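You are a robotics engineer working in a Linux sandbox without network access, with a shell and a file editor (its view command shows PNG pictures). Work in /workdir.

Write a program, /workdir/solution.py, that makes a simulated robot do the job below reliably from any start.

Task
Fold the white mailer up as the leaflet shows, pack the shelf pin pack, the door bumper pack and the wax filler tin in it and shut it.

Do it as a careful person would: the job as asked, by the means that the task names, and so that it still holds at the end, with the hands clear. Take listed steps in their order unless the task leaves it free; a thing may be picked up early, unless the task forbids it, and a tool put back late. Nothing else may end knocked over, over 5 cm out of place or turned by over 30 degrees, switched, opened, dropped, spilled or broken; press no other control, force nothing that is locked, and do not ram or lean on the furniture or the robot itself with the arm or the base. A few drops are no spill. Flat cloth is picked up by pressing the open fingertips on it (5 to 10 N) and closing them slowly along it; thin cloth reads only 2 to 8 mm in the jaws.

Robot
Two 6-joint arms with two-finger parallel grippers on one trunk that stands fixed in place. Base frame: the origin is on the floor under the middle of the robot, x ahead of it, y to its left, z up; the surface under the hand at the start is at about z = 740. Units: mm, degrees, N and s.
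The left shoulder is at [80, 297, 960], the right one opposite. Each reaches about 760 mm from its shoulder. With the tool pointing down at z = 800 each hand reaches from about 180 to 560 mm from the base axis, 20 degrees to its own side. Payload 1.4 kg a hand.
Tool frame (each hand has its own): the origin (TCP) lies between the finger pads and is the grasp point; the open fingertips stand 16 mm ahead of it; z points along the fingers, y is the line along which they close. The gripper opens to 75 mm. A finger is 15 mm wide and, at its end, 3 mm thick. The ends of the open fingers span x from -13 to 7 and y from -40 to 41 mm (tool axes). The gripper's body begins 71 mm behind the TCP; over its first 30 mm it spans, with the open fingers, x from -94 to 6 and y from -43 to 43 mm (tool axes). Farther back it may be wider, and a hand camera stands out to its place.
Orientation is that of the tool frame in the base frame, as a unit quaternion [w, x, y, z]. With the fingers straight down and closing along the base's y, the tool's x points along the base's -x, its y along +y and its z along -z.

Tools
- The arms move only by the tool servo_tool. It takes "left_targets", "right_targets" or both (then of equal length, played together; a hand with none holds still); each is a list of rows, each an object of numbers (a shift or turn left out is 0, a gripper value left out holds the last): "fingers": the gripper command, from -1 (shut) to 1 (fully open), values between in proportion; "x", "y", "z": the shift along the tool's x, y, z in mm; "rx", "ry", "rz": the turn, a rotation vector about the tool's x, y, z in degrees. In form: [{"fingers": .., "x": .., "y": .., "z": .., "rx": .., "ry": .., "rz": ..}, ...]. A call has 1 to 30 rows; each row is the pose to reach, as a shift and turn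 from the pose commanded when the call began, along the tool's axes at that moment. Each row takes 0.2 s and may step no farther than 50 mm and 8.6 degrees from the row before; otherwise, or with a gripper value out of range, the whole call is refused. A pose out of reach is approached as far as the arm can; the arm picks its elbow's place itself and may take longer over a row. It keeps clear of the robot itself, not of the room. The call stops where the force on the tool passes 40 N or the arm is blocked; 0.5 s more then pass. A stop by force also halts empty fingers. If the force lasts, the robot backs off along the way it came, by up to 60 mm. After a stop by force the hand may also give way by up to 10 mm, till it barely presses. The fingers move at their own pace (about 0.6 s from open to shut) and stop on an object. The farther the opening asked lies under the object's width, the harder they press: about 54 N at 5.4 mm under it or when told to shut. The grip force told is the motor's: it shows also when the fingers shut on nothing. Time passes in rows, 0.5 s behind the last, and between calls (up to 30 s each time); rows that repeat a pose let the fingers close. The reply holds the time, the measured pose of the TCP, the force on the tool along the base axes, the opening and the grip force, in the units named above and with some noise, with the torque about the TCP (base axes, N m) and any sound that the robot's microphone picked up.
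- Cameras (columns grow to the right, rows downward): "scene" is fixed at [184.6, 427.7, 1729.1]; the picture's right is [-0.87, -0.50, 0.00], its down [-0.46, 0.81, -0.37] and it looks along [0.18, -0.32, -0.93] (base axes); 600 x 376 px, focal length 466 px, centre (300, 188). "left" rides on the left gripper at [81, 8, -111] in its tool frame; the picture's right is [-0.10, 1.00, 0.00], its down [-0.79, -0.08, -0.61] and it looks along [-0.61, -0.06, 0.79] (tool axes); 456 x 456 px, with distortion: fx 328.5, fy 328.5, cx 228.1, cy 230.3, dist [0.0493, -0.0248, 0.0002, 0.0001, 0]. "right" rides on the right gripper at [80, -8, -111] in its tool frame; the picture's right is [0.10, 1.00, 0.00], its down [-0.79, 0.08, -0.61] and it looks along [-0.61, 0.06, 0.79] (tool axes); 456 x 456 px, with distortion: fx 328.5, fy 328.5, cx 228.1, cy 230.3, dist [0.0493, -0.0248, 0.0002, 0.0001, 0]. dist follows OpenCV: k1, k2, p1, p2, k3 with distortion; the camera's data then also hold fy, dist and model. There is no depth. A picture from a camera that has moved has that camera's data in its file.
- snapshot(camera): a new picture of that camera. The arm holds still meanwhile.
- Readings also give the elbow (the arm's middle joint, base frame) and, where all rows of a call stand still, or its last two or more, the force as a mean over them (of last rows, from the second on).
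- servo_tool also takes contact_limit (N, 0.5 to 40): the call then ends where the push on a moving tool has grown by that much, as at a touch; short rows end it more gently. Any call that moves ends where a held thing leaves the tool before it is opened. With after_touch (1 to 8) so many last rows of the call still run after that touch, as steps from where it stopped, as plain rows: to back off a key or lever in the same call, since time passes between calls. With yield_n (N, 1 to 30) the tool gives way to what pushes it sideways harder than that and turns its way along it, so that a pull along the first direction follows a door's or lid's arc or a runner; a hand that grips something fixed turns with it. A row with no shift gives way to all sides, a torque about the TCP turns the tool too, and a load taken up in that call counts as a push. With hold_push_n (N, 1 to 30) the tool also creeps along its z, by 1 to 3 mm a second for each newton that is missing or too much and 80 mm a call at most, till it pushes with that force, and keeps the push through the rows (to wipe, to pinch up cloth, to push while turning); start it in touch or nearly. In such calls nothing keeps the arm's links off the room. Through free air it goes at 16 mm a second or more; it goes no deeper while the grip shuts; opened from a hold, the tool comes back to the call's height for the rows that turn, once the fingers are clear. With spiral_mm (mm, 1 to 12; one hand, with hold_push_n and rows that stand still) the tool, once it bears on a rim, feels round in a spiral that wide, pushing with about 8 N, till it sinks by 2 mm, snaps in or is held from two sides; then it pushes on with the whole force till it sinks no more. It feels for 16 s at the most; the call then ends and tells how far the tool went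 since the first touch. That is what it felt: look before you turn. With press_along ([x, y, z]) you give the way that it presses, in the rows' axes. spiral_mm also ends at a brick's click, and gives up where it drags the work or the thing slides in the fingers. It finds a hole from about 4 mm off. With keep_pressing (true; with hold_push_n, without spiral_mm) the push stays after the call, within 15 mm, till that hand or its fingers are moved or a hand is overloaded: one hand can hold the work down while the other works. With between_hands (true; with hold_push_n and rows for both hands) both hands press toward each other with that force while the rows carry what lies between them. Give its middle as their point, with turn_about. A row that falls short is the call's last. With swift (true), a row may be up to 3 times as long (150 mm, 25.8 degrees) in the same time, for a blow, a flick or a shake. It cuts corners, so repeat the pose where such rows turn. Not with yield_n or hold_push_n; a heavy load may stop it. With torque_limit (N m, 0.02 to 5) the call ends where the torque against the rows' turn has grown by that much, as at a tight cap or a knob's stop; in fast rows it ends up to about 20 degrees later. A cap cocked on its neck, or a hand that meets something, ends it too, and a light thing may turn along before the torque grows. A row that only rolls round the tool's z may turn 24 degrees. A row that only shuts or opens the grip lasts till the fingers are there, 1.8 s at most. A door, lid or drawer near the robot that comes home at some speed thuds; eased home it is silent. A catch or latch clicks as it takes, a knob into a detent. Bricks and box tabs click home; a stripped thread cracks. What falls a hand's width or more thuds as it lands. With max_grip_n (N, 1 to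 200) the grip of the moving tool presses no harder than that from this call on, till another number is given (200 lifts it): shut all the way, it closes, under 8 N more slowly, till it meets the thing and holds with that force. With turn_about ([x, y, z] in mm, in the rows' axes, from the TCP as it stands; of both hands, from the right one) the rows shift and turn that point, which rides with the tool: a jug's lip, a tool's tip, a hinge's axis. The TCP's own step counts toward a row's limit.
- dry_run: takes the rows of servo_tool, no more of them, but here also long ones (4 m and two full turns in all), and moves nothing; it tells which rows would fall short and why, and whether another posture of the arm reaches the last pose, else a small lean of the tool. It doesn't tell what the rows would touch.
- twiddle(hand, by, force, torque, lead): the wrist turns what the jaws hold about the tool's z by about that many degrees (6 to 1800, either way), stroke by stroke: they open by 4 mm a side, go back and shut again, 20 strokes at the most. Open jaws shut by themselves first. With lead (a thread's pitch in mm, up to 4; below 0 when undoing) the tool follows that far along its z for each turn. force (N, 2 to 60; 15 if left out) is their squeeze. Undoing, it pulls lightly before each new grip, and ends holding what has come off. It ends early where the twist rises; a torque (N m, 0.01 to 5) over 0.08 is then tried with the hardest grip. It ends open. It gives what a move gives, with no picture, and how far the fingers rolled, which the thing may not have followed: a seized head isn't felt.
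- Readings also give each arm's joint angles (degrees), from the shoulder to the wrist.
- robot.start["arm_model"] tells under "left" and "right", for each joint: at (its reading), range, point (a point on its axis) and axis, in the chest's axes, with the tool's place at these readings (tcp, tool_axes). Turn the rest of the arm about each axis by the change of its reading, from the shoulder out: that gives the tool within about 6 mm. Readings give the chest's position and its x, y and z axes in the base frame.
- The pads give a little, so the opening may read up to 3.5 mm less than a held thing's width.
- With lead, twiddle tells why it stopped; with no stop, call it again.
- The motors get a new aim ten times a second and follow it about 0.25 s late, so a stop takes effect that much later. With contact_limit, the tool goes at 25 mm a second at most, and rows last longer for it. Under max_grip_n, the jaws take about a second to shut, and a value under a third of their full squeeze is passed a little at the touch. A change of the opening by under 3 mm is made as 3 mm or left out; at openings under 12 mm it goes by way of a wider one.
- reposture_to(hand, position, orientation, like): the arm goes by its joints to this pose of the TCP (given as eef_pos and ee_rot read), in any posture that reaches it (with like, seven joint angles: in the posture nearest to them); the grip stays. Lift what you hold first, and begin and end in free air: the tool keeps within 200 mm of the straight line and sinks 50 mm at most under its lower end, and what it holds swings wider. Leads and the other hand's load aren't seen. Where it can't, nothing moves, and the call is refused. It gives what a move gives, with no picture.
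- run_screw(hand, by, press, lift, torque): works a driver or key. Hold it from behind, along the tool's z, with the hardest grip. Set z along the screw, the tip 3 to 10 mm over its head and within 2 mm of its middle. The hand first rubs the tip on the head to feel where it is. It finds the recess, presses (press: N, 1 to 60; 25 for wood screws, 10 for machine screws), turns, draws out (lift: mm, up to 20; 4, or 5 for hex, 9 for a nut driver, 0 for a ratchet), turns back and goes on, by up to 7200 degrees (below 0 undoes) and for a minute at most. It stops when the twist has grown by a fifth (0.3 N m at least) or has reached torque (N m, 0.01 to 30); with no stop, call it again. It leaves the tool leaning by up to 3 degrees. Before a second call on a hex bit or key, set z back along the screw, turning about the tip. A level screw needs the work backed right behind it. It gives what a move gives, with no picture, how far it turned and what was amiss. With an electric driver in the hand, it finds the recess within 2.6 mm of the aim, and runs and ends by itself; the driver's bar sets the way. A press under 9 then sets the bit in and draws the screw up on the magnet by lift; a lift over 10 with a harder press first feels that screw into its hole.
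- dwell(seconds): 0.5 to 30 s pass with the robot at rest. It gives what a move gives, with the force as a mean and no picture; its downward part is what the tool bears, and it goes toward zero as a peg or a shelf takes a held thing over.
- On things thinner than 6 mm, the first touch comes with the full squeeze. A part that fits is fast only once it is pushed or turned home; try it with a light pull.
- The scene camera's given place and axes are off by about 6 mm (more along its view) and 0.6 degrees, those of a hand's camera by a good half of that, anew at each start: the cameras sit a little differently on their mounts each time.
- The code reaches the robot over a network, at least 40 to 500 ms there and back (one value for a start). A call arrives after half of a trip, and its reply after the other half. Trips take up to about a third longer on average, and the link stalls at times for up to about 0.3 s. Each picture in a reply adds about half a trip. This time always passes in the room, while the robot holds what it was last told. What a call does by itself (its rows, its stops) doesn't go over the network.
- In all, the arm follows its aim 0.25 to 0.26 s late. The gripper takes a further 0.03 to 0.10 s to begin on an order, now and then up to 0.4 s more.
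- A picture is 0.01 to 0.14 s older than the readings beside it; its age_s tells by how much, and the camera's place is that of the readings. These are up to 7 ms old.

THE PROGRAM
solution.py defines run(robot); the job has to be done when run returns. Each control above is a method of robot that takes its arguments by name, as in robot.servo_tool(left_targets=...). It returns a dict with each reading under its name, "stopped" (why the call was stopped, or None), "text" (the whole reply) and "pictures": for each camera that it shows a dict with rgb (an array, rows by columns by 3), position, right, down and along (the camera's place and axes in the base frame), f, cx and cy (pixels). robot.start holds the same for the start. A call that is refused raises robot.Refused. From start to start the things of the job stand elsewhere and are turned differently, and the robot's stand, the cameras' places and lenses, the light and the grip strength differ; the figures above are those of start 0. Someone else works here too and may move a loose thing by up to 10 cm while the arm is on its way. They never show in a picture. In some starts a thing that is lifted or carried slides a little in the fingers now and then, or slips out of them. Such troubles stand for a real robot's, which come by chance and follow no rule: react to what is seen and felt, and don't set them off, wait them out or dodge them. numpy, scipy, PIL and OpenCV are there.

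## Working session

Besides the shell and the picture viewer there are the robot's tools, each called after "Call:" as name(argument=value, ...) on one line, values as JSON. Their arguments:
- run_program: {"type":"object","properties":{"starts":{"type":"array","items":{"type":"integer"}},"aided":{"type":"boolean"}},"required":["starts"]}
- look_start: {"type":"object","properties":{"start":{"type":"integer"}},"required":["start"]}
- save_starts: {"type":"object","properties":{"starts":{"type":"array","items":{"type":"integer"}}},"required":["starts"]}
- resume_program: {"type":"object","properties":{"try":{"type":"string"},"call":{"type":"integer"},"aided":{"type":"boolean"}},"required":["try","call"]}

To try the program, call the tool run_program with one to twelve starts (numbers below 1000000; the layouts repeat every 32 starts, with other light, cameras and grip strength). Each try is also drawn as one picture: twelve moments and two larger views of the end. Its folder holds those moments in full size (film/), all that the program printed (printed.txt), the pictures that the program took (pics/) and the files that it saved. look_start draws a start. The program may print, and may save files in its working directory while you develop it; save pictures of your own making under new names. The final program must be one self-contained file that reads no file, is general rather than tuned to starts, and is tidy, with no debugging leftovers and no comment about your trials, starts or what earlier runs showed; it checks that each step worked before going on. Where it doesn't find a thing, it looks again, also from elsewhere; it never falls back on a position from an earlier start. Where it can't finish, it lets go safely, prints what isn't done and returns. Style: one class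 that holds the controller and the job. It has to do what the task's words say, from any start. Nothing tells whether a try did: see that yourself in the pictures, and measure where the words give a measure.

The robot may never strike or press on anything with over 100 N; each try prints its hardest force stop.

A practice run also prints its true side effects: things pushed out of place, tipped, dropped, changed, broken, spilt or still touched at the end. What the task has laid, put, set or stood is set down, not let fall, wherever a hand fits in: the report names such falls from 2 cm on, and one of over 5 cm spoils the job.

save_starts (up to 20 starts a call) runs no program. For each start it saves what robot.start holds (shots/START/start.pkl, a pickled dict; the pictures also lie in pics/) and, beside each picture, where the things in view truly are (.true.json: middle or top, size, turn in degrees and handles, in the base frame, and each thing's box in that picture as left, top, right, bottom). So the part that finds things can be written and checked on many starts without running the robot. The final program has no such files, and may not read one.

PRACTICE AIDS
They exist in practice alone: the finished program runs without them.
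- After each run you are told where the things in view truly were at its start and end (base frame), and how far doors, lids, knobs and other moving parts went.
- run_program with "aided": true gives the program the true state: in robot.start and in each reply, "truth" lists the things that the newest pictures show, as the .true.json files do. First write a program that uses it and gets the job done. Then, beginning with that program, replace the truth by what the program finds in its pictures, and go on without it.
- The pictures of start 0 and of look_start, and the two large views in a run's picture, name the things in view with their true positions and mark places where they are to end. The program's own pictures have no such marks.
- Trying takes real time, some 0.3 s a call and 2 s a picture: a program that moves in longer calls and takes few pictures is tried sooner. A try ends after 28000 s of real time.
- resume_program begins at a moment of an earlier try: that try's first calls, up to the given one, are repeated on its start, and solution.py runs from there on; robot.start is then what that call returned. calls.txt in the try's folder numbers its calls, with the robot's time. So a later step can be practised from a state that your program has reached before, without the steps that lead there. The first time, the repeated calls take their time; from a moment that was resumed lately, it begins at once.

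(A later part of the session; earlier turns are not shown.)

```bash
cd /workdir && ls
```

```text
__pycache__
b.sh
chk.py
ctl.py
dry.pkl
ex
hit.pkl
k.pkl
kin.py
last.sh
lay.py
lib.py
log.py
log.txt
mk.py
mk.sh
montage.py
pics
runs
shots
sim.py
solution.py
src
st.py
start0
t1.py
t10.py
t2.py
t3.py
t4.py
t5.py
t6.py
t7.py
t8.py
t9.py
tail.py
v
vis0.py
```

```bash
cd /workdir && cat src/a_math.py && cat src/b_motion.py
```

```text
"""Folds a roll-end mailer from its flat blank, packs three things in it and shuts it.

Units are mm, degrees and N. The box frame stands on the table under the middle of the
mailer's floor, with +y toward the lid; its +x side is called right. A hinge frame has x
along the unfolded flap, y along the crease and z toward the inside of the box.
"""
import re

import cv2
import numpy as np
from scipy.ndimage import map_coordinates
from scipy.optimize import least_squares
from scipy.spatial.transform import Rotation

L, R = 'left', 'right'
SIGN = {L: 1, R: -1}
TABLE = 740.0
TIP = np.array([2.5, 0.0, 16.0])                    # middle between the fingertips, tool frame
PALM = np.array([6.0, 0.0, -71.0])                  # front edge of the gripper's body
LIMITS = np.array([[-148, 173], [-88, 118], [2, 175], [-88, 88], [2, 178], [-118, 118]], float)
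STICTION = np.array([0.38, 0.9, 0.7, 0.5, 0.28, 0.42])   # how far each joint trails its aim
STIFFNESS = np.array([80.0, 80, 80, 10, 10, 10])         # N m per radian
DOWN = np.diag([-1.0, 1, -1])


def sin(a):
    return np.sin(np.radians(a))


def cos(a):
    return np.cos(np.radians(a))


def wrap(a):
    return (a + 180) % 360 - 180


def norm(v):
    return np.linalg.norm(v, axis=-1)


def heading(v):
    return np.degrees(np.arctan2(v[1], v[0]))


def pose(rot=np.eye(3), p=(0, 0, 0)):
    T = np.eye(4)
    T[:3, :3], T[:3, 3] = rot, p
    return T


def shift(x=0, y=0, z=0):
    return pose(p=(x, y, z))


def rx(a):
    return pose([[1, 0, 0], [0, cos(a), -sin(a)], [0, sin(a), cos(a)]])


def ry(a):
    return pose([[cos(a), 0, sin(a)], [0, 1, 0], [-sin(a), 0, cos(a)]])


def rz(a):
    return pose([[cos(a), -sin(a), 0], [sin(a), cos(a), 0], [0, 0, 1]])


def turn(v):
    return pose(Rotation.from_rotvec(np.radians(v)).as_matrix())


def turn_of(T):
    return np.degrees(Rotation.from_matrix(T[:3, :3]).as_rotvec())


def inv(T):
    return pose(T[:3, :3].T, -T[:3, :3].T @ T[:3, 3])


def apply(T, p):
    return np.asarray(p, float) @ T[:3, :3].T + T[:3, 3]


def blend(A, B, t):
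    """The tool pose a share t of the way from A to B, with the fingertips going straight."""
    T = A @ turn(t * turn_of(inv(A) @ B))
    return shift(*((1 - t) * apply(A, TIP) + t * apply(B, TIP) - apply(T, TIP))) @ T


def flat(x, y, yaw):
    return shift(x, y, TABLE) @ rz(yaw)


def unflat(T):
    return np.array([T[0, 3], T[1, 3], heading(T[:3, 0])])


def tool(camera, lean=0, toward=0):
    """Tool pose with the fingertips at the origin, pointing down, the camera at heading
    `camera`; its body then leans by `lean` to the heading `toward`."""
    return rz(toward) @ ry(lean) @ rz(camera - toward - 180) @ pose(DOWN) @ shift(*-TIP)


def links(hand, q):
    """Frames of the six joints and of the tool."""
    s = SIGN[hand]
    steps = [shift(60, 300 * s, 960) @ rz(-s * q[0]), shift(20) @ ry(q[1]),
             shift(z=264) @ ry(q[2] - 90), shift(245, 0, 60) @ ry(q[3] - 90),
             shift(z=-74) @ rx(s * (q[4] - 90)), rz(s * q[5]) @ pose(DOWN), shift(44, 0, 166.3)]
    frames = [steps[0]]
    for step in steps[1:]:
        frames.append(frames[-1] @ step)
    return frames


def forward(hand, q):
    return links(hand, q)[-1]


def inverse(hand, T):
    """Joint angles for a tool pose, and how much room is left to any limit of the arm."""
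    s = SIGN[hand]
    w = apply(T, [-44, 0, -166.3]) - [60, 300 * s, 960]
    azimuth = heading(w)
    local = rz(-azimuth) @ T
    yaw = np.degrees(np.arcsin(np.clip(local[1, 2], -1, 1)))
    pitch = heading([-local[2, 2], -local[0, 2]])
    roll = heading((rx(-yaw) @ ry(-pitch) @ local @ pose(DOWN))[:3, 0])
    out, up = norm(w[:2]) - 20 + 74 * sin(pitch), w[2] + 74 * cos(pitch)
    upper, fore, span = 264, np.hypot(245, 60), np.hypot(out, up)
    inner = np.clip((upper ** 2 + span ** 2 - fore ** 2) / (2 * upper * span), -1, 1)
    bend = np.clip((span ** 2 - upper ** 2 - fore ** 2) / (2 * upper * fore), -1, 1)
    shoulder = heading([up, out]) - np.degrees(np.arccos(inner))
    elbow = np.degrees(np.arccos(bend)) + heading([245, 60])
    q = np.array([-s * azimuth, shoulder, elbow, pitch - shoulder - elbow + 180, 90 + s * yaw, s * roll])
    return q, min((q - LIMITS[:, 0]).min(), (LIMITS[:, 1] - q).min(), (upper + fore - span) / 2)


def jacobian(hand, q, point):
    """Metres that a point of the tool moves per radian of each joint."""
    s, F = SIGN[hand], links(hand, q)
    axes = [-s * F[0][:3, 2], F[1][:3, 1], F[2][:3, 1], F[3][:3, 1], s * F[4][:3, 0], -s * F[5][:3, 2]]
    return np.cross(axes, apply(F[6], point) - [f[:3, 3] for f in F[:6]]).T / 1000


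def spheres(hand, q):
    """Middles and radii of balls that roughly cover the forearm, the hand and its camera."""
    F = links(hand, q)
    middles = list(apply(F[6], [[0, 0, 0], [81, 8 * SIGN[hand], -111], [-44, 0, -60], [-44, 0, -120]]))
    middles += [F[4][:3, 3], F[3][:3, 3], (F[2][:3, 3] + F[3][:3, 3]) / 2]
    return np.array(middles), np.array([20, 30, 62, 55, 48, 45, 45])


def clearance(q):
    """Least gap between the two arms, and between either and the robot's own bench."""
    balls = [spheres(hand, angles) for hand, angles in q.items()]
    gaps = [(np.hypot(np.maximum(p[:, 0] - 165, 0), np.maximum(p[:, 2] - 845, 0)) - r).min() for p, r in balls]
    if len(balls) == 2:
        (a, ra), (b, rb) = balls
        gaps.append((norm(a[:, None] - b) - ra[:, None] - rb).min())
    return min(gaps)


def build_panels():
    """name: (parent, hinge frame in the parent's frame, outline in its own frame)."""
    def mirrored(half):
        return half + [(x, -y) for x, y in half[::-1]]

    def sided(points, s):
        return [(x, s * y) for x, y in points][::s]

    ear = [(0, 2.5), (55.9, 2.5), (55.9, 46.7), (31.5, 60.2), (0, 62.4)]
    wing = [(0, 1.6), (18.7, 7.6), (28.7, 15.6), (38.7, 27.1), (55.7, 53.6), (55.7, 93.4), (0, 112.9)]
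    panels = {
        'floor': (None, shift(z=1.5), mirrored([(-93.2, -61.5), (93.2, -61.5)])),
        'front': ('floor', shift(y=-61.5) @ rz(-90),
                  mirrored([(0, -90), (64.3, -90), (64.3, -10.5), (56.9, -7.4), (53.8, -0.1)])),
        'back': ('floor', shift(y=61.5) @ rz(90), mirrored([(0, -90), (64.9, -90)])),
        'lid': ('back', shift(64.9), mirrored([(0, -81.3), (119.9, -81.3)])),
        'tuck': ('lid', shift(119.9), mirrored([(0, -77), (36.7, -76.2), (51, -70.3), (56.9, -56)]))}
    for side, s in ((R, 1), (L, -1)):
        panels[side + ' outer'] = ('floor', shift(93.2 * s) @ rz(90 - 90 * s), mirrored([(0, -62.7), (65, -62.7)]))
        panels[side + ' top'] = (side + ' outer', shift(65), mirrored([(0, -58.7), (6.8, -58.7)]))
        panels[side + ' inner'] = (side + ' top', shift(6.8), mirrored(
            [(0, -58.7), (61.3, -55.7), (61.3, -43), (65, -42), (65, -23), (61.3, -22)]))
        panels[side + ' front ear'] = ('front', shift(y=90 * s) @ rz(90 * s), sided(ear, -s))
        panels[side + ' back ear'] = ('back', shift(y=-90 * s) @ rz(-90 * s), sided(ear, s))
        panels[side + ' wing'] = ('lid', shift(y=-81.3 * s) @ rz(-90 * s), sided(wing, s))
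    return panels


PANELS = build_panels()


class Trouble(Exception):
    """A step cannot be carried out or did not work."""


class Job:
    def __init__(self, robot):
        self.robot = robot
        self.reply = robot.start
        self.offset = {h: np.zeros(6) for h in SIGN}      # true joint angles minus their readings
        self.sent = {h: self.read(h) for h in SIGN}       # the pose that the robot was last told
        self.q = {h: self.joints(h) for h in SIGN}        # the true joint angles last aimed at
        self.way = {h: np.zeros(6) for h in SIGN}         # the way that each joint last went
        self.trim = {h: np.zeros(6) for h in SIGN}
        self.force = {h: np.zeros(3) for h in SIGN}       # what each hand is to press with ...
        self.contact = {h: TIP for h in SIGN}             # ... at this point of the tool
        self.gap = {h: 75.0 for h in SIGN}
        self.heard = ''
        self.box = np.eye(4)
        self.angle = dict.fromkeys(PANELS, 0.0)

    # ---------------------------------------------------------------- arms

    def read(self, hand):
        w, x, y, z = self.reply[hand + '_ee_rot']
        return pose(Rotation.from_quat([x, y, z, w]).as_matrix(), self.reply[hand + '_eef_pos'])

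    def joints(self, hand):
        return inverse(hand, self.read(hand))[0] + self.offset[hand]

    def actual(self, hand):
        return forward(hand, self.joints(hand))

    def aim(self, hand):
        return forward(hand, self.q[hand])

    def opening(self, hand):
        return self.reply[hand + '_finger_gap']

    def solve(self, hand, T):
        q, room = inverse(hand, T)
        if room < 1:
            raise Trouble(f'the {hand} hand cannot reach {T[:3, 3].round()}')
        return q

    def play(self, paths, gaps=None, forces=None, **options):
        """Runs paths of true joint angles. The aims lead the soft joints by their friction
        and by what it takes to press with the wanted force."""
        aims, fingers = {}, {}
        for hand, path in paths.items():
            before = self.force[hand]
            after = np.array((forces or {}).get(hand, before), float)
            aims[hand] = [inverse(hand, self.sent[hand])[0]]
            for i, q in enumerate(path):
                self.force[hand] = before + (after - before) * min(1, (i + 1) / min(3, len(path)))
                self.way[hand] = np.clip(self.way[hand] + (q - self.q[hand]) / 0.2, -1, 1)
                self.q[hand] = q
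                give = np.degrees(jacobian(hand, q, self.contact[hand]).T @ self.force[hand] / STIFFNESS)
                lead = STICTION * self.way[hand] + self.trim[hand] + give
                aims[hand].append(np.clip(q - self.offset[hand] + lead, LIMITS[:, 0] + 1, LIMITS[:, 1] - 1))
            wanted = (gaps or {}).get(hand)
            fingers[hand] = np.broadcast_to(self.gap[hand] if wanted is None else wanted, len(path))
            self.gap[hand] = fingers[hand][-1]
        self.stream([{h: (forward(h, aims[h][i + 1]), fingers[h][i]) for h in paths}
                     for i in range(len(path))], options)

    def stream(self, rows, options):
        """Sends rows of {hand: (pose, opening)} in as many calls as it takes."""
        for _ in range(40):
            fine, before = [], self.sent
            for row in rows:
                steps = [inv(before[h]) @ T for h, (T, _) in row.items()]
                n = int(max(max(norm(D[:3, 3]) / 45, norm(turn_of(D)) / 8.2) for D in steps)) + 1
                fine += [{h: (blend(before[h], T, (i + 1) / n), gap) for h, (T, gap) in row.items()} for i in range(n)]
                before = {h: T for h, (T, _) in row.items()}
            targets = {}
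            for row in fine[:30]:
                for hand, (T, gap) in row.items():
                    D = inv(self.sent[hand]) @ T
                    values = [*D[:3, 3], *turn_of(D), np.clip(gap / 37.5 - 1, -1, 1)]
                    keys = ('x', 'y', 'z', 'rx', 'ry', 'rz', 'fingers')
                    targets.setdefault(hand + '_targets', []).append(dict(zip(keys, map(float, values))))
            self.reply = self.robot.servo_tool(**targets, **options)
            self.heard += self.reply.get('heard', '')
            stopped = self.reply['stopped']
            short = [key for key in self.reply if 'out of reach' in key]
            done = min(30, len(fine))
            for hand, (T, _) in fine[done - 1].items():
                self.sent[hand] = self.read(hand) if stopped or any(hand in key for key in short) else T
            if short or (stopped and 'left the tool' not in stopped):
                for hand in rows[0]:
                    self.q[hand], self.force[hand] = self.joints(hand), np.zeros(3)
                raise Trouble(stopped or f'{short[0]}: {self.reply[short[0]]}')
            if stopped:
                found = re.search(r'row (\d+)', stopped)
                done = min(int(found[1]) if found else done, len(fine) - 1)
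            rows = fine[done:]
            if not rows:
                return
        raise Trouble('a move does not come to its end')

    def move_both(self, goals, gaps=None, forces=None, step=30, swing=6, by_joints=False, wait=0, **options):
        """Leads each hand through its list of poses; an opening may be given for each pose."""
        gaps = gaps or {}
        paths, fingers = {h: [] for h in goals}, {h: [] for h in goals}
        at, opening = {h: self.aim(h) for h in goals}, dict(self.gap)
        for k in range(len(next(iter(goals.values())))):
            def between(h, t):
                if by_joints:
                    return forward(h, (1 - t) * inverse(h, at[h])[0] + t * self.solve(h, goals[h][k]))
                return blend(at[h], goals[h][k], t)

            parts = [inv(between(h, i / 4)) @ between(h, (i + 1) / 4) for h in goals for i in range(4)]
            n = int(4 * max(max(norm(D[:3, 3]) / step, norm(turn_of(D)) / swing) for D in parts) - 1e-3) + 1
            for h in goals:
                paths[h] += [self.solve(h, between(h, (i + 1) / n)) for i in range(n)]
                if np.ndim(gaps.get(h)):
                    fingers[h] += list(np.linspace(opening[h], gaps[h][k], n + 1)[1:])
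                    opening[h] = gaps[h][k]
                else:
                    fingers[h] += [self.gap[h] if gaps.get(h) is None else gaps[h]] * n
                at[h] = goals[h][k]
        self.play({h: p + p[-1:] * wait for h, p in paths.items()},
                  {h: f + f[-1:] * wait for h, f in fingers.items()}, forces, **options)

    def move(self, hand, poses, gap=None, force=None, **options):
        self.move_both({hand: poses if isinstance(poses, list) else [poses]}, {hand: gap},
                       None if force is None else {hand: force}, **options)

    def press(self, hand, down, rows=3):
        self.play({hand: [self.q[hand]] * rows}, forces={hand: (0, 0, -down)})

    def fingers(self, hand, gap, rows=2, **options):
        self.play({hand: [self.q[hand]] * rows}, {hand: gap}, **options)

    def grip(self, hand, newtons):
        """Shuts the fingers where they are and tells the opening."""
        self.fingers(hand, 0, rows=4, max_grip_n=newtons)
        return self.opening(hand)

    def settle(self, hand):
        """Works off what is left of the hand's error in free air."""
        for _ in range(2):
            if norm(apply(self.actual(hand), TIP) - apply(self.aim(hand), TIP)) < 1.2:
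                return
            error = self.q[hand] - self.joints(hand)
            slack = inverse(hand, self.sent[hand])[0] - inverse(hand, self.read(hand))[0]
            self.way[hand] = np.where(abs(error) > 0.08, np.sign(error), np.clip(slack / STICTION, -1, 1))
            self.trim[hand] += np.where(error * slack > 0, np.clip(slack - STICTION * self.way[hand], -1, 1)
                                        * (abs(slack) > STICTION), 0)
            self.play({hand: [self.q[hand]]})

    def raised(self, T, height):
        return shift(z=max(0, TABLE + height - apply(T, TIP)[2])) @ T

    def travel(self, goals, gaps=None, height=100, **options):
        """Takes hands up to a height, across and down to their goals."""
        for hand in goals:
            self.trim[hand], self.contact[hand] = np.zeros(6), TIP
        self.move_both({h: [self.raised(self.aim(h), height)] for h in goals}, forces={h: (0, 0, 0) for h in goals})
        self.move_both({h: [self.raised(T, height), T] for h, T in goals.items()}, gaps,
                       step=42, swing=8, by_joints=True, **options)

    def park(self, *hands, height=100):
        self.travel({h: shift(270, 400 * SIGN[h], TABLE + 200) @ tool(180) for h in hands}, height=height)

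    # ---------------------------------------------------------------- the mailer's geometry

    def hinge(self, name, angle=None, box=None):
        """Frame of a panel's crease."""
        parent, frame, _ = PANELS[name]
        if parent is None:
            return (self.box if box is None else box) @ frame
        return self.panel(parent, angle, box) @ frame

    def panel(self, name, angle=None, box=None):
        return self.hinge(name, angle, box) @ ry(-(angle or self.angle)[name])

    def across(self, H, x, z, tilt, along=0, lean=0, aside=0):
        """Tool pose that closes across the crease H. The point `aside` from the middle of the
        fingertips toward the crease's parent lies at (x, z), and `along` farther from the robot
        than the crease's origin. The body tilts over the parent and leans toward the robot."""
        away = np.sign(H[0, 1])
        return H @ shift(x, along * away, z) @ ry(-tilt) @ shift(aside) @ tool(-90 * away, lean, -90 * away)
```

```bash
cd /workdir && cat src/d_steps.py && cat src/dev.py && cat mk.py && cat sim.py && cat last.sh
```

```text
    # ---------------------------------------------------------------- folding

    def pinch_up(self, hand, name, width, tilt, along=0, lean=0):
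        """Creases a flap that lies on the table or stands at a slope: one fingertip presses on
        the crease, the other takes the flap's edge, and the hand tilts about the first."""
        H, start = self.hinge(name), self.angle[name]
        span = width * cos(start) + 3
        wide = min(74, span + (7 if start < 10 else 16))
        first = -2.5 if start < 10 else 3

        def at(t, gap, height=0.0):
            return self.across(H, -4, 0.5 + height, t, along, lean, gap / 2)

        self.travel({hand: at(first, wide, 10 + width * sin(start))}, {hand: wide}, max_grip_n=7)
        self.move(hand, at(first, wide, 7), step=12)
        self.settle(hand)
        self.move(hand, at(first, wide, -0.5), step=4)
        self.contact[hand] = apply(inv(self.aim(hand)) @ H, [-4, along * np.sign(H[0, 1]), 0])
        self.press(hand, 12)
        self.move(hand, at(first, span), gap=0, wait=3)
        self.note('pinched', hand)
        self.move(hand, [at(t, span) for t in np.linspace(first, tilt, 9)[1:]], swing=4)
        self.note('tilted', hand)
        free = min(74, width + 12)
        self.move(hand, at(tilt, free), gap=75, force=(0, 0, -4), wait=1)
        self.move(hand, [at(tilt, free, 8), at(tilt / 2, free, 14), at(0, free, 18)], force=(0, 0, 0))
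        self.angle[name] = 0.6 * (start + tilt) - 7

    def stand_up(self, hand, name, width, along=0, lean=0):
        """Folds a flap so far over that it springs back to upright; ends holding it."""
        for _ in range(2):
            self.pinch_up(hand, name, width, 64, along, lean)
            self.look_at(hand, name)
        H, depth = self.hinge(name), width - 32

        def at(a, out=0.0):
            return self.across(H, depth * cos(a), depth * sin(a), a - 90, along, lean, out)

        self.move(hand, at(70, 12), gap=60)
        self.move(hand, at(70), gap=0, step=3, wait=4, max_grip_n=35)
        self.note('gripped', hand)
        self.move(hand, [at(a) for a in range(75, 156, 5)], wait=1)
        self.note('over', hand)
        self.move(hand, [at(a) for a in range(150, 89, -5)])
        self.angle[name] = 88

    def let_go(self, hand, gap=26, rise=45):
        self.fingers(hand, gap)
        self.move(hand, self.aim(hand) @ shift(z=-rise), force=(0, 0, 0))

    def carry(self, hand, stops):
        """Slides the mailer through poses (x, y, yaw) by a wall that the hand holds."""
        held, path, at = inv(self.box) @ self.aim(hand), [], unflat(self.box)
        for stop in stops:
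            n = int(abs(stop[2] - at[2]) / 10) + 1
            path += [flat(*(at + (np.array(stop) - at) * (i + 1) / n)) for i in range(n)]
            at = np.array(stop, float)
        self.move(hand, [shift(z=3) @ B @ held for B in [self.box] + path] + [path[-1] @ held], step=16, swing=4)
        self.box = path[-1]

    def hold_down(self, hand, x, y, lean=35, toward=0, newtons=14):
        """Pins the mailer to the table with shut fingertips at (x, y) of the box frame."""
        T = self.box @ shift(x, y, 2) @ tool(-90, lean, toward)
        self.travel({hand: shift(z=12) @ T}, {hand: 0}, max_grip_n=20)
        self.move(hand, T, step=6)
        self.press(hand, newtons)

    def twist_in(self, hand, name, radius, height, top, rest):
        """Takes an upright flap from above and rolls it about its crease, to `top` and back."""
        H = self.hinge(name)
        up = np.sign(H[2, 1])

        def at(a, rise=0.0):
            return H @ ry(-a) @ shift(radius, up * (height + rise)) @ rx(-90 * up) @ tool(180)

        start = self.angle[name]
        self.travel({hand: at(start, 45)}, {hand: 36}, height=apply(at(0, 55), TIP)[2] - TABLE)
        self.move(hand, at(start), step=12)
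        self.grip(hand, 30)
        self.note('gripped', hand)
        self.move(hand, [at(a) for a in np.linspace(start, top, 24)[1:]], swing=8, wait=1)
        self.note('over', hand)
        self.move(hand, [at(a) for a in np.linspace(top, rest, 10)[1:]], swing=8)
        self.let_go(hand, 22)
        self.angle[name] = rest

    def raise_back(self):
        """Pulls the back wall upright by its left ear and keeps it there, pressed to the table."""
        def at(a, lean, back=0.0):
            H = self.hinge('left back ear', {**self.angle, 'back': a})
            return H @ ry(-90) @ shift(30, -40) @ ry(90) @ rx(lean - 90) @ tool(90) @ shift(z=-back)

        for top, lean in ((68, 78), (92, 40)):
            start = self.angle['back']
            self.travel({L: at(start, lean, 45)}, {L: 30})
            self.move(L, at(start, lean), step=12)
            self.grip(L, 45)
            self.note('gripped', L)
            self.move(L, [at(a, lean) for a in np.linspace(start, top, 16)[1:]], wait=1)
            self.note('raised', L)
            if top < 90:
                self.angle['back'] = 0.6 * top - 10
                self.move(L, [at(a, lean) for a in np.linspace(top, self.angle['back'], 7)[1:]])
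                self.let_go(L)
                self.look_at(L, 'back')
        self.angle['back'] = 90
        self.press(L, 18)

    def lift_side(self, hand):
        """Takes the creased inner wall by its faces and swings the whole side upright."""
        H, bend = self.hinge(hand + ' outer'), self.angle[hand + ' inner'] + 3

        def at(a, reach=36.0):
            x, z = 71.8 * cos(a) + reach * cos(a + bend), 71.8 * sin(a) + reach * sin(a + bend)
            return self.across(H, x, z, a + bend - 90, -8, np.interp(a, [0, 70], [10, 32]))

        self.travel({hand: at(0, 90)}, {hand: 36})
        self.move(hand, at(0), step=10)
        self.grip(hand, 30)
        self.note('gripped', hand)
        self.move(hand, [at(a) for a in range(5, 86, 5)], step=12)
        self.note('lifted', hand)
        self.move(hand, [at(a) for a in range(75, 44, -10)], step=14)
        self.fingers(hand, 50)
        self.move(hand, at(45, 85))
        self.angle[hand + ' outer'] = 42

    def roll_side(self, hand):
        """One finger pushes the inner wall over the top while the other drops outside the outer
        wall; the jaws close on both, and the palm presses the tabs home."""
        H = self.hinge(hand + ' outer')

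        def at(x, z, tilt, gap, along, lean):
            return self.across(H, x, z, -tilt, along, lean, gap / 2)

        over = [(110, 125, 45, 58, 0, 25), (95, 68, 52, 58, 0, 25), (60, 88, 52, 58, 4, 28),
                (25, 103, 50, 58, 8, 32), (-5, 102, 48, 58, 10, 36), (-30, 90, 45, 58, 12, 40),
                (-45, 68, 22, 54, 16, 42), (-44, 50, 8, 50, 24, 45), (-34, 36, 2, 38, 30, 45),
                (-22, 28, 0, 26, 34, 45), (-9, 24, 0, 10.5, 36, 45)]
        self.move(hand, [at(*k) for k in over[:2]], gap=58)
        for k in over[2:]:
            self.move(hand, at(*k), gap=[k[3]], step=7, swing=4)
            self.note(k, hand)
        self.heard, self.contact[hand] = '', PALM
        self.move(hand, at(-9, 13, 0, 10.5, 36, 45), step=4)
        for newtons in (12, 20, 26, 31, 35, 38):
            self.press(hand, newtons, 4)
            self.note(newtons, hand)
            if 'click' in self.heard:
                break
        self.press(hand, 0, 4)
        self.angle.update({hand + part: 90 for part in (' outer', ' top', ' inner', ' front ear', ' back ear')})

    def step_turn(self):
        self.locate()
        self.drag([(400, 150, -5)])

    def step_front(self):
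        self.locate()
        self.stand_up(L, 'front', 64.3, along=-35)
        self.angle.update({'left front ear': -27, 'right front ear': -27})

    def step_carry(self):
        self.carry(L, [(400, 200, -50), (385, 200, -90)])
        self.let_go(L)

    def step_front_ears(self):
        self.locate()
        self.hold_down(R, 195, 20)
        for side in (R, L):
            self.look_at(L, side + ' front ear')
            self.twist_in(L, side + ' front ear', 34, 38, 154, 84)

    def step_back_ears(self):
        self.park(R)
        for side in (R, L):
            self.locate()
            self.stand_up(L, side + ' back ear', 55.9, along=27)
            self.let_go(L)

    def step_right_pinch(self):
        self.locate()
        self.pinch_up(L, 'right inner', 61.3, 62)
        self.look_at(L, 'right inner')

    def step_back(self):
        self.locate()
        self.raise_back()

    def step_right_lift(self):
        self.locate()
        self.lift_side(R)

    def step_right_roll(self):
        self.roll_side(R)

    def drag(self, stops):
        """Slides the flat blank through poses (x, y, yaw) under two pressed fingertips."""
        for stop in stops:
            start, stop = unflat(self.box), np.array(stop, float)
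            for share in (1, 0.5):
                path = [flat(*(start + (stop - start) * share * t)) for t in np.linspace(0, 1, 13)]
                spots = {L: (-50, 150), R: (60, -90)}
                break
            poses = {h: [shift(*apply(B, (*spots[h], 2))) @ tool(180, 25, 120 * SIGN[h]) for B in path] for h in SIGN}
            self.travel({h: shift(z=10) @ poses[h][0] for h in SIGN}, {L: 0, R: 0}, max_grip_n=20)
            self.move_both({h: poses[h][:1] for h in SIGN}, step=5)
            self.play({h: [self.q[h]] * 3 for h in SIGN}, forces={h: (0, 0, -7) for h in SIGN})
            self.move_both(poses, step=12, wait=2)
            self.note('dragged', L)
            self.box = path[-1]
        self.park(R)

    STEPS = ['turn', 'front', 'carry', 'front_ears', 'back_ears', 'right_pinch', 'back', 'right_lift', 'right_roll']


import pickle, traceback, builtins
np.set_printoptions(precision=1,suppress=True,linewidth=200)
LOG=open('log.txt','w')
def print(*a): LOG.write(' '.join(map(str,a))+'\n'); LOG.flush()
OFF18={'left':[-0.88,-0.27,0.64,-0.7,-1.24,5.44],'right':[-0.34,0.2,-0.03,-0.53,-1.49,-3.37]}
def tname(n):
    n=n[13:].replace(' wall top',' top').replace(' wall','').replace('lid wing','wing').replace(' flap','')
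    return n
def short(n): return ''.join(w[0] for w in n.split()) if ' ' in n else n
class Proxy:
    def __init__(s,r,n): s.r=r; s.n=n; s.start=r.start; s.Refused=r.Refused; s.truth={}; s.B=None; s.eat(r.start)
    def eat(s,r):
        for t in r.get('truth',[]):
            if 'now' in t and t['name'].startswith('white mailer '): s.truth[tname(t['name'])]=t['now']
            if t['name']=='white mailer': s.B=(*t['centre'][:2],t['yaw'],t['tilt'])
            if not t['name'].startswith('white'): s.truth[t['name']]=t
    def __getattr__(s,name):
        def call(**k):
            r=getattr(s.r,name)(**k); s.n+=1; s.eat(r)
            if r.get('stopped') or r.get('heard'): print(f'  [{s.n}] !!',r.get('stopped') or '',r.get('heard',''))
            return r
        return call
class Dev(Job):
    seen={}
    def note(s,tag,hand=None):
        p=s.robot; ch={k:v for k,v in p.truth.items() if k in PANELS and abs(v-s.seen.get(k,0))>1.4}; s.seen.update(ch); o=''
        if p.B and p.B!=s.seen.get('B'): s.seen['B']=p.B; o=f' B{tuple(round(v) for v in p.B)}'
        if hand:
            Bi=inv(s.box); t=apply(Bi@s.actual(hand),TIP); e=t-apply(Bi@s.aim(hand),TIP)
            o=f'{hand[0]} {t.round().astype(int)} e{e.round().astype(int)} F{(Bi[:3,:3]@s.reply[hand+"_force"]).round().astype(int)} g{s.opening(hand)}/{s.reply[hand+"_grip_force"]:.0f}'+o
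        print(f'[{p.n}] {tag}',o,*[f'{short(k)}:{v:.0f}' for k,v in ch.items()])
    def snap(s,cam): return s.robot.snapshot(camera=cam)
    if TRUTH:
        def locate(s):
            s.snap('scene'); s.box=flat(*s.robot.B[:3]); s.note('locate')
        def look_at(s,hand,name):
            s.snap(hand); s.note(f'look {name} (model {s.angle[name]:.0f})'); s.angle[name]=s.robot.truth.get(name,s.angle[name])
            if s.robot.B: s.box=flat(*s.robot.B[:3])
def run(robot):
    st=pickle.loads(STATE) if STATE else None
    p=Proxy(robot,st['n'] if st else 0); j=Dev(p); states={}
    if st: j.__dict__.update(st['job']); p.truth={**st['truth'],**p.truth}; p.B=p.B or st['B']; Dev.seen=dict(st['truth'])
    elif TRUTH:
        j.offset={h:np.array(o) for h,o in OFF18.items()}; j.q={h:j.joints(h) for h in SIGN}
    def keep(name):
        states[name]=pickle.dumps(dict(n=p.n,job={k:v for k,v in j.__dict__.items() if k not in('robot','reply')},truth=p.truth,B=p.B)); pickle.dump(states,open('states.pkl','wb'))
    steps=Job.STEPS[Job.STEPS.index(FIRST):]
    try:
        for name in steps:
            keep(name); print(f'== {name} [{p.n}] t={j.reply["time_s"]:.0f}')
            if name==UNTIL: break
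            getattr(j,'step_'+name)()
        else: keep('end'); print(f'== end [{p.n}] t={j.reply["time_s"]:.0f}')
    except Exception: print(''.join(traceback.format_exc().splitlines(True)[-9:]))
    if TRUTH: j.snap('scene'); j.note('last')
    return j
# mk.py [first [until [try [statename]]]] [-v]: build dev solution.py ; -v = vision instead of truth
import sys,glob,pickle,os
a=[x for x in sys.argv[1:] if x[0]!='-']+['']*4
src=''.join(open(f).read() for f in sorted(glob.glob('src/[a-f]_*.py')))
st=None
if a[2]:
    d=glob.glob(f'runs/{a[2]}*')[0]; st=pickle.load(open(d+'/states.pkl','rb'))[a[3] or a[0]]; print('resume',os.path.basename(d),'call',pickle.loads(st)['n'])
open('solution.py','w').write(src+f'\nSTATE={st!r}\nFIRST={a[0]!r} or Job.STEPS[0]\nUNTIL={a[1]!r}\nTRUTH={"-v" not in sys.argv}\n'+open('src/dev.py').read())
# kinematic dry run of solution.py: reach, arm/bench clearance, hand body vs table and panels
import sys,pickle,numpy as np,cv2
src=open('solution.py').read().replace("LOG=open('log.txt','w')","LOG=open('/tmp/simlog.txt','w')").replace("'states.pkl','wb'","'/dev/null','wb'")
G={}; exec(src,G); globals().update({k:v for k,v in G.items() if k not in('print','run') and k[0]!='_'})
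BODY=np.array([[x,y,z] for x in(-94,-70,-44,-20,6) for y in(-43,-20,0,20,43) for z in(-71,-101)]+[[-44+32*cos(a),32*sin(a),z] for a in range(0,360,45) for z in(-125,-150,-185)],float)
CAMB=np.array([[81+x,y,-111+z] for x in(-21,21) for y in(-21,0,21) for z in(-18,12)],float)
def fingers(g): return np.array([[x,s*(g/2+t),z] for s in(1,-1) for z,xs,th in((16,(-2,6),2),(-9,(-14,6),7),(-40,(-34,-14,6),14),(-65,(-52,-22,6),20)) for x in xs for t in(0,th)],float)
class Fake:
    Refused=KeyError
    def __init__(s,st,B):
        s.start=dict(st); s.t=0; s.job=None; s.B0=B; s.rep={}; s.n=0; s.start['truth']=s.truth()
    def truth(s):
        b=s.B0 if s.job is None or not s.job.box[2,3] else unflat(s.job.box)
        return [dict(name='white mailer',centre=[b[0],b[1],741],yaw=b[2],tilt=0)]
    def reply(s):
        r=dict(s.start); r['truth']=s.truth(); r['time_s']=s.t; r['stopped']=None; s.n+=1
        for h,T in s.T.items():
            j=s.job; T=forward(h,j.q[h]-j.offset[h]); q=Rotation.from_matrix(T[:3,:3]).as_quat()
            r[h+'_eef_pos']=T[:3,3]; r[h+'_ee_rot']=[q[3],*q[:3]]; r[h+'_finger_gap']=max(j.gap[h],2.2)
        if s.job.force[L][2]<-25 or s.job.force[R][2]<-25: r['heard']='click, click'
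        return r
    def worst(s,k,v,w=''):
        import inspect
        f=sys._getframe(); names=[]
        while f: names.append((f.f_code.co_name,f.f_lineno)); f=f.f_back
        step=[n for n,l in names if n.startswith('step_')]; sub=[f'{n}:{l}' for n,l in names if n not in('worst','check','servo_tool','call','stream','play','move','move_both','travel','hook')][0]
        d=s.rep.setdefault(step[0] if step else '-',{})
        if v<d.get(k,(1e9,))[0]: d[k]=(v,sub,w)
    def check(s,Q,gaps,transit):
        j=s.job; q=dict(j.q); n=len(next(iter(Q.values())))
        PF={k:inv(j.panel(k)) for k in PANELS} if j.box[2,3] else {}
        for i in range(n):
            q.update({h:Q[h][i] for h in Q}); s.worst('clear',clearance(q))
            for h in Q:
                T=forward(h,q[h]); qq,room=inverse(h,T); s.worst('room',room,h[0]+str(np.argmin(np.minimum(qq-LIMITS[:,0],LIMITS[:,1]-qq))))
                P=apply(T,np.r_[BODY,CAMB+[0,8*SIGN[h],0]]); s.worst('table',P[:,2].min()-TABLE)
                if transit: P=np.r_[P,apply(T,fingers(j.gap[h]))]
                for k,F in PF.items():
                    p=apply(F,P); o=np.array(PANELS[k][2],np.float32); lo,hi=o.min(0),o.max(0)
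                    d=np.hypot(norm(np.maximum(np.maximum(lo-p[:,:2],p[:,:2]-hi),0)),p[:,2]); m=d.argmin()
                    if abs(F[2,2])<.99 and d[m]<12: s.worst('panel',np.hypot(min(0,cv2.pointPolygonTest(o,tuple(map(float,p[m,:2])),True)),p[m,2])-1.5,f'{h[0]} {k} '+('body' if m<len(BODY) else 'cam' if m<len(BODY)+len(CAMB) else 'finger'))
    def servo_tool(s,**k):
        for h in s.T:
            T0=s.T[h]
            for w in k.get(h+'_targets',[]):
                T=T0@shift(w['x'],w['y'],w['z'])@turn([w['rx'],w['ry'],w['rz']]); D=inv(s.T[h])@T
                assert norm(D[:3,3])<50 and norm(turn_of(D))<8.6,(s.n,D)
                s.T[h]=T
        s.t+=.8+.2*len(k.get('left_targets',k.get('right_targets'))); return s.reply()
    def __getattr__(s,n): return lambda **k: s.reply()
a=list(map(float,sys.argv[1:4])) or [444,116,-90]
f=Fake(pickle.load(open('shots/18/start.pkl','rb')),a)
play=Job.play
def hook(j,Q,gaps=None,forces=None,**k):
    if f.job is None: f.job=j; f.T=dict(j.sent)
    f.check(Q,gaps,sys._getframe(2).f_code.co_name=='travel' and sys._getframe(1).f_locals.get('by_joints')); play(j,Q,gaps,forces,**k)
Job.play=hook; init=Job.__init__
def init2(j,r): init(j,r); f.T=dict(j.sent); f.job=None
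Job.__init__=init2
rep0=f.reply
def rep1():
    if f.job is None: r=dict(f.start); r['truth']=[] if G['STATE'] else f.truth(); return r
    return rep0()
f.reply=rep1
G['run'](f)
for st,d in f.rep.items(): print(f'{st[5:]:12}',*[f'{k} {v[0]:.0f}'+(f' ({v[1]} {v[2]})' if v[0]<{'room':6,'clear':8,'table':10,'panel':8}[k] else '')+';' for k,v in d.items()])
t=open('/tmp/simlog.txt').read(); print(t[t.find('  File'):][-700:] if '  File' in t else 'ok', 'calls',f.n,'time',round(f.t))
#!/bin/bash
# usage: last.sh [cols] [scale] [glob]
cd /workdir; d=$(ls -d runs/* | sort | tail -1); echo $d; cut -c1-260 $d/log.txt
rm -f v/a.png; f=$(ls $d/pics/${3:-*}.png | grep -v '/000_'); [ -n "$f" ] && python3 montage.py v/a.png ${1:-5} ${2:-0.7} $f
```

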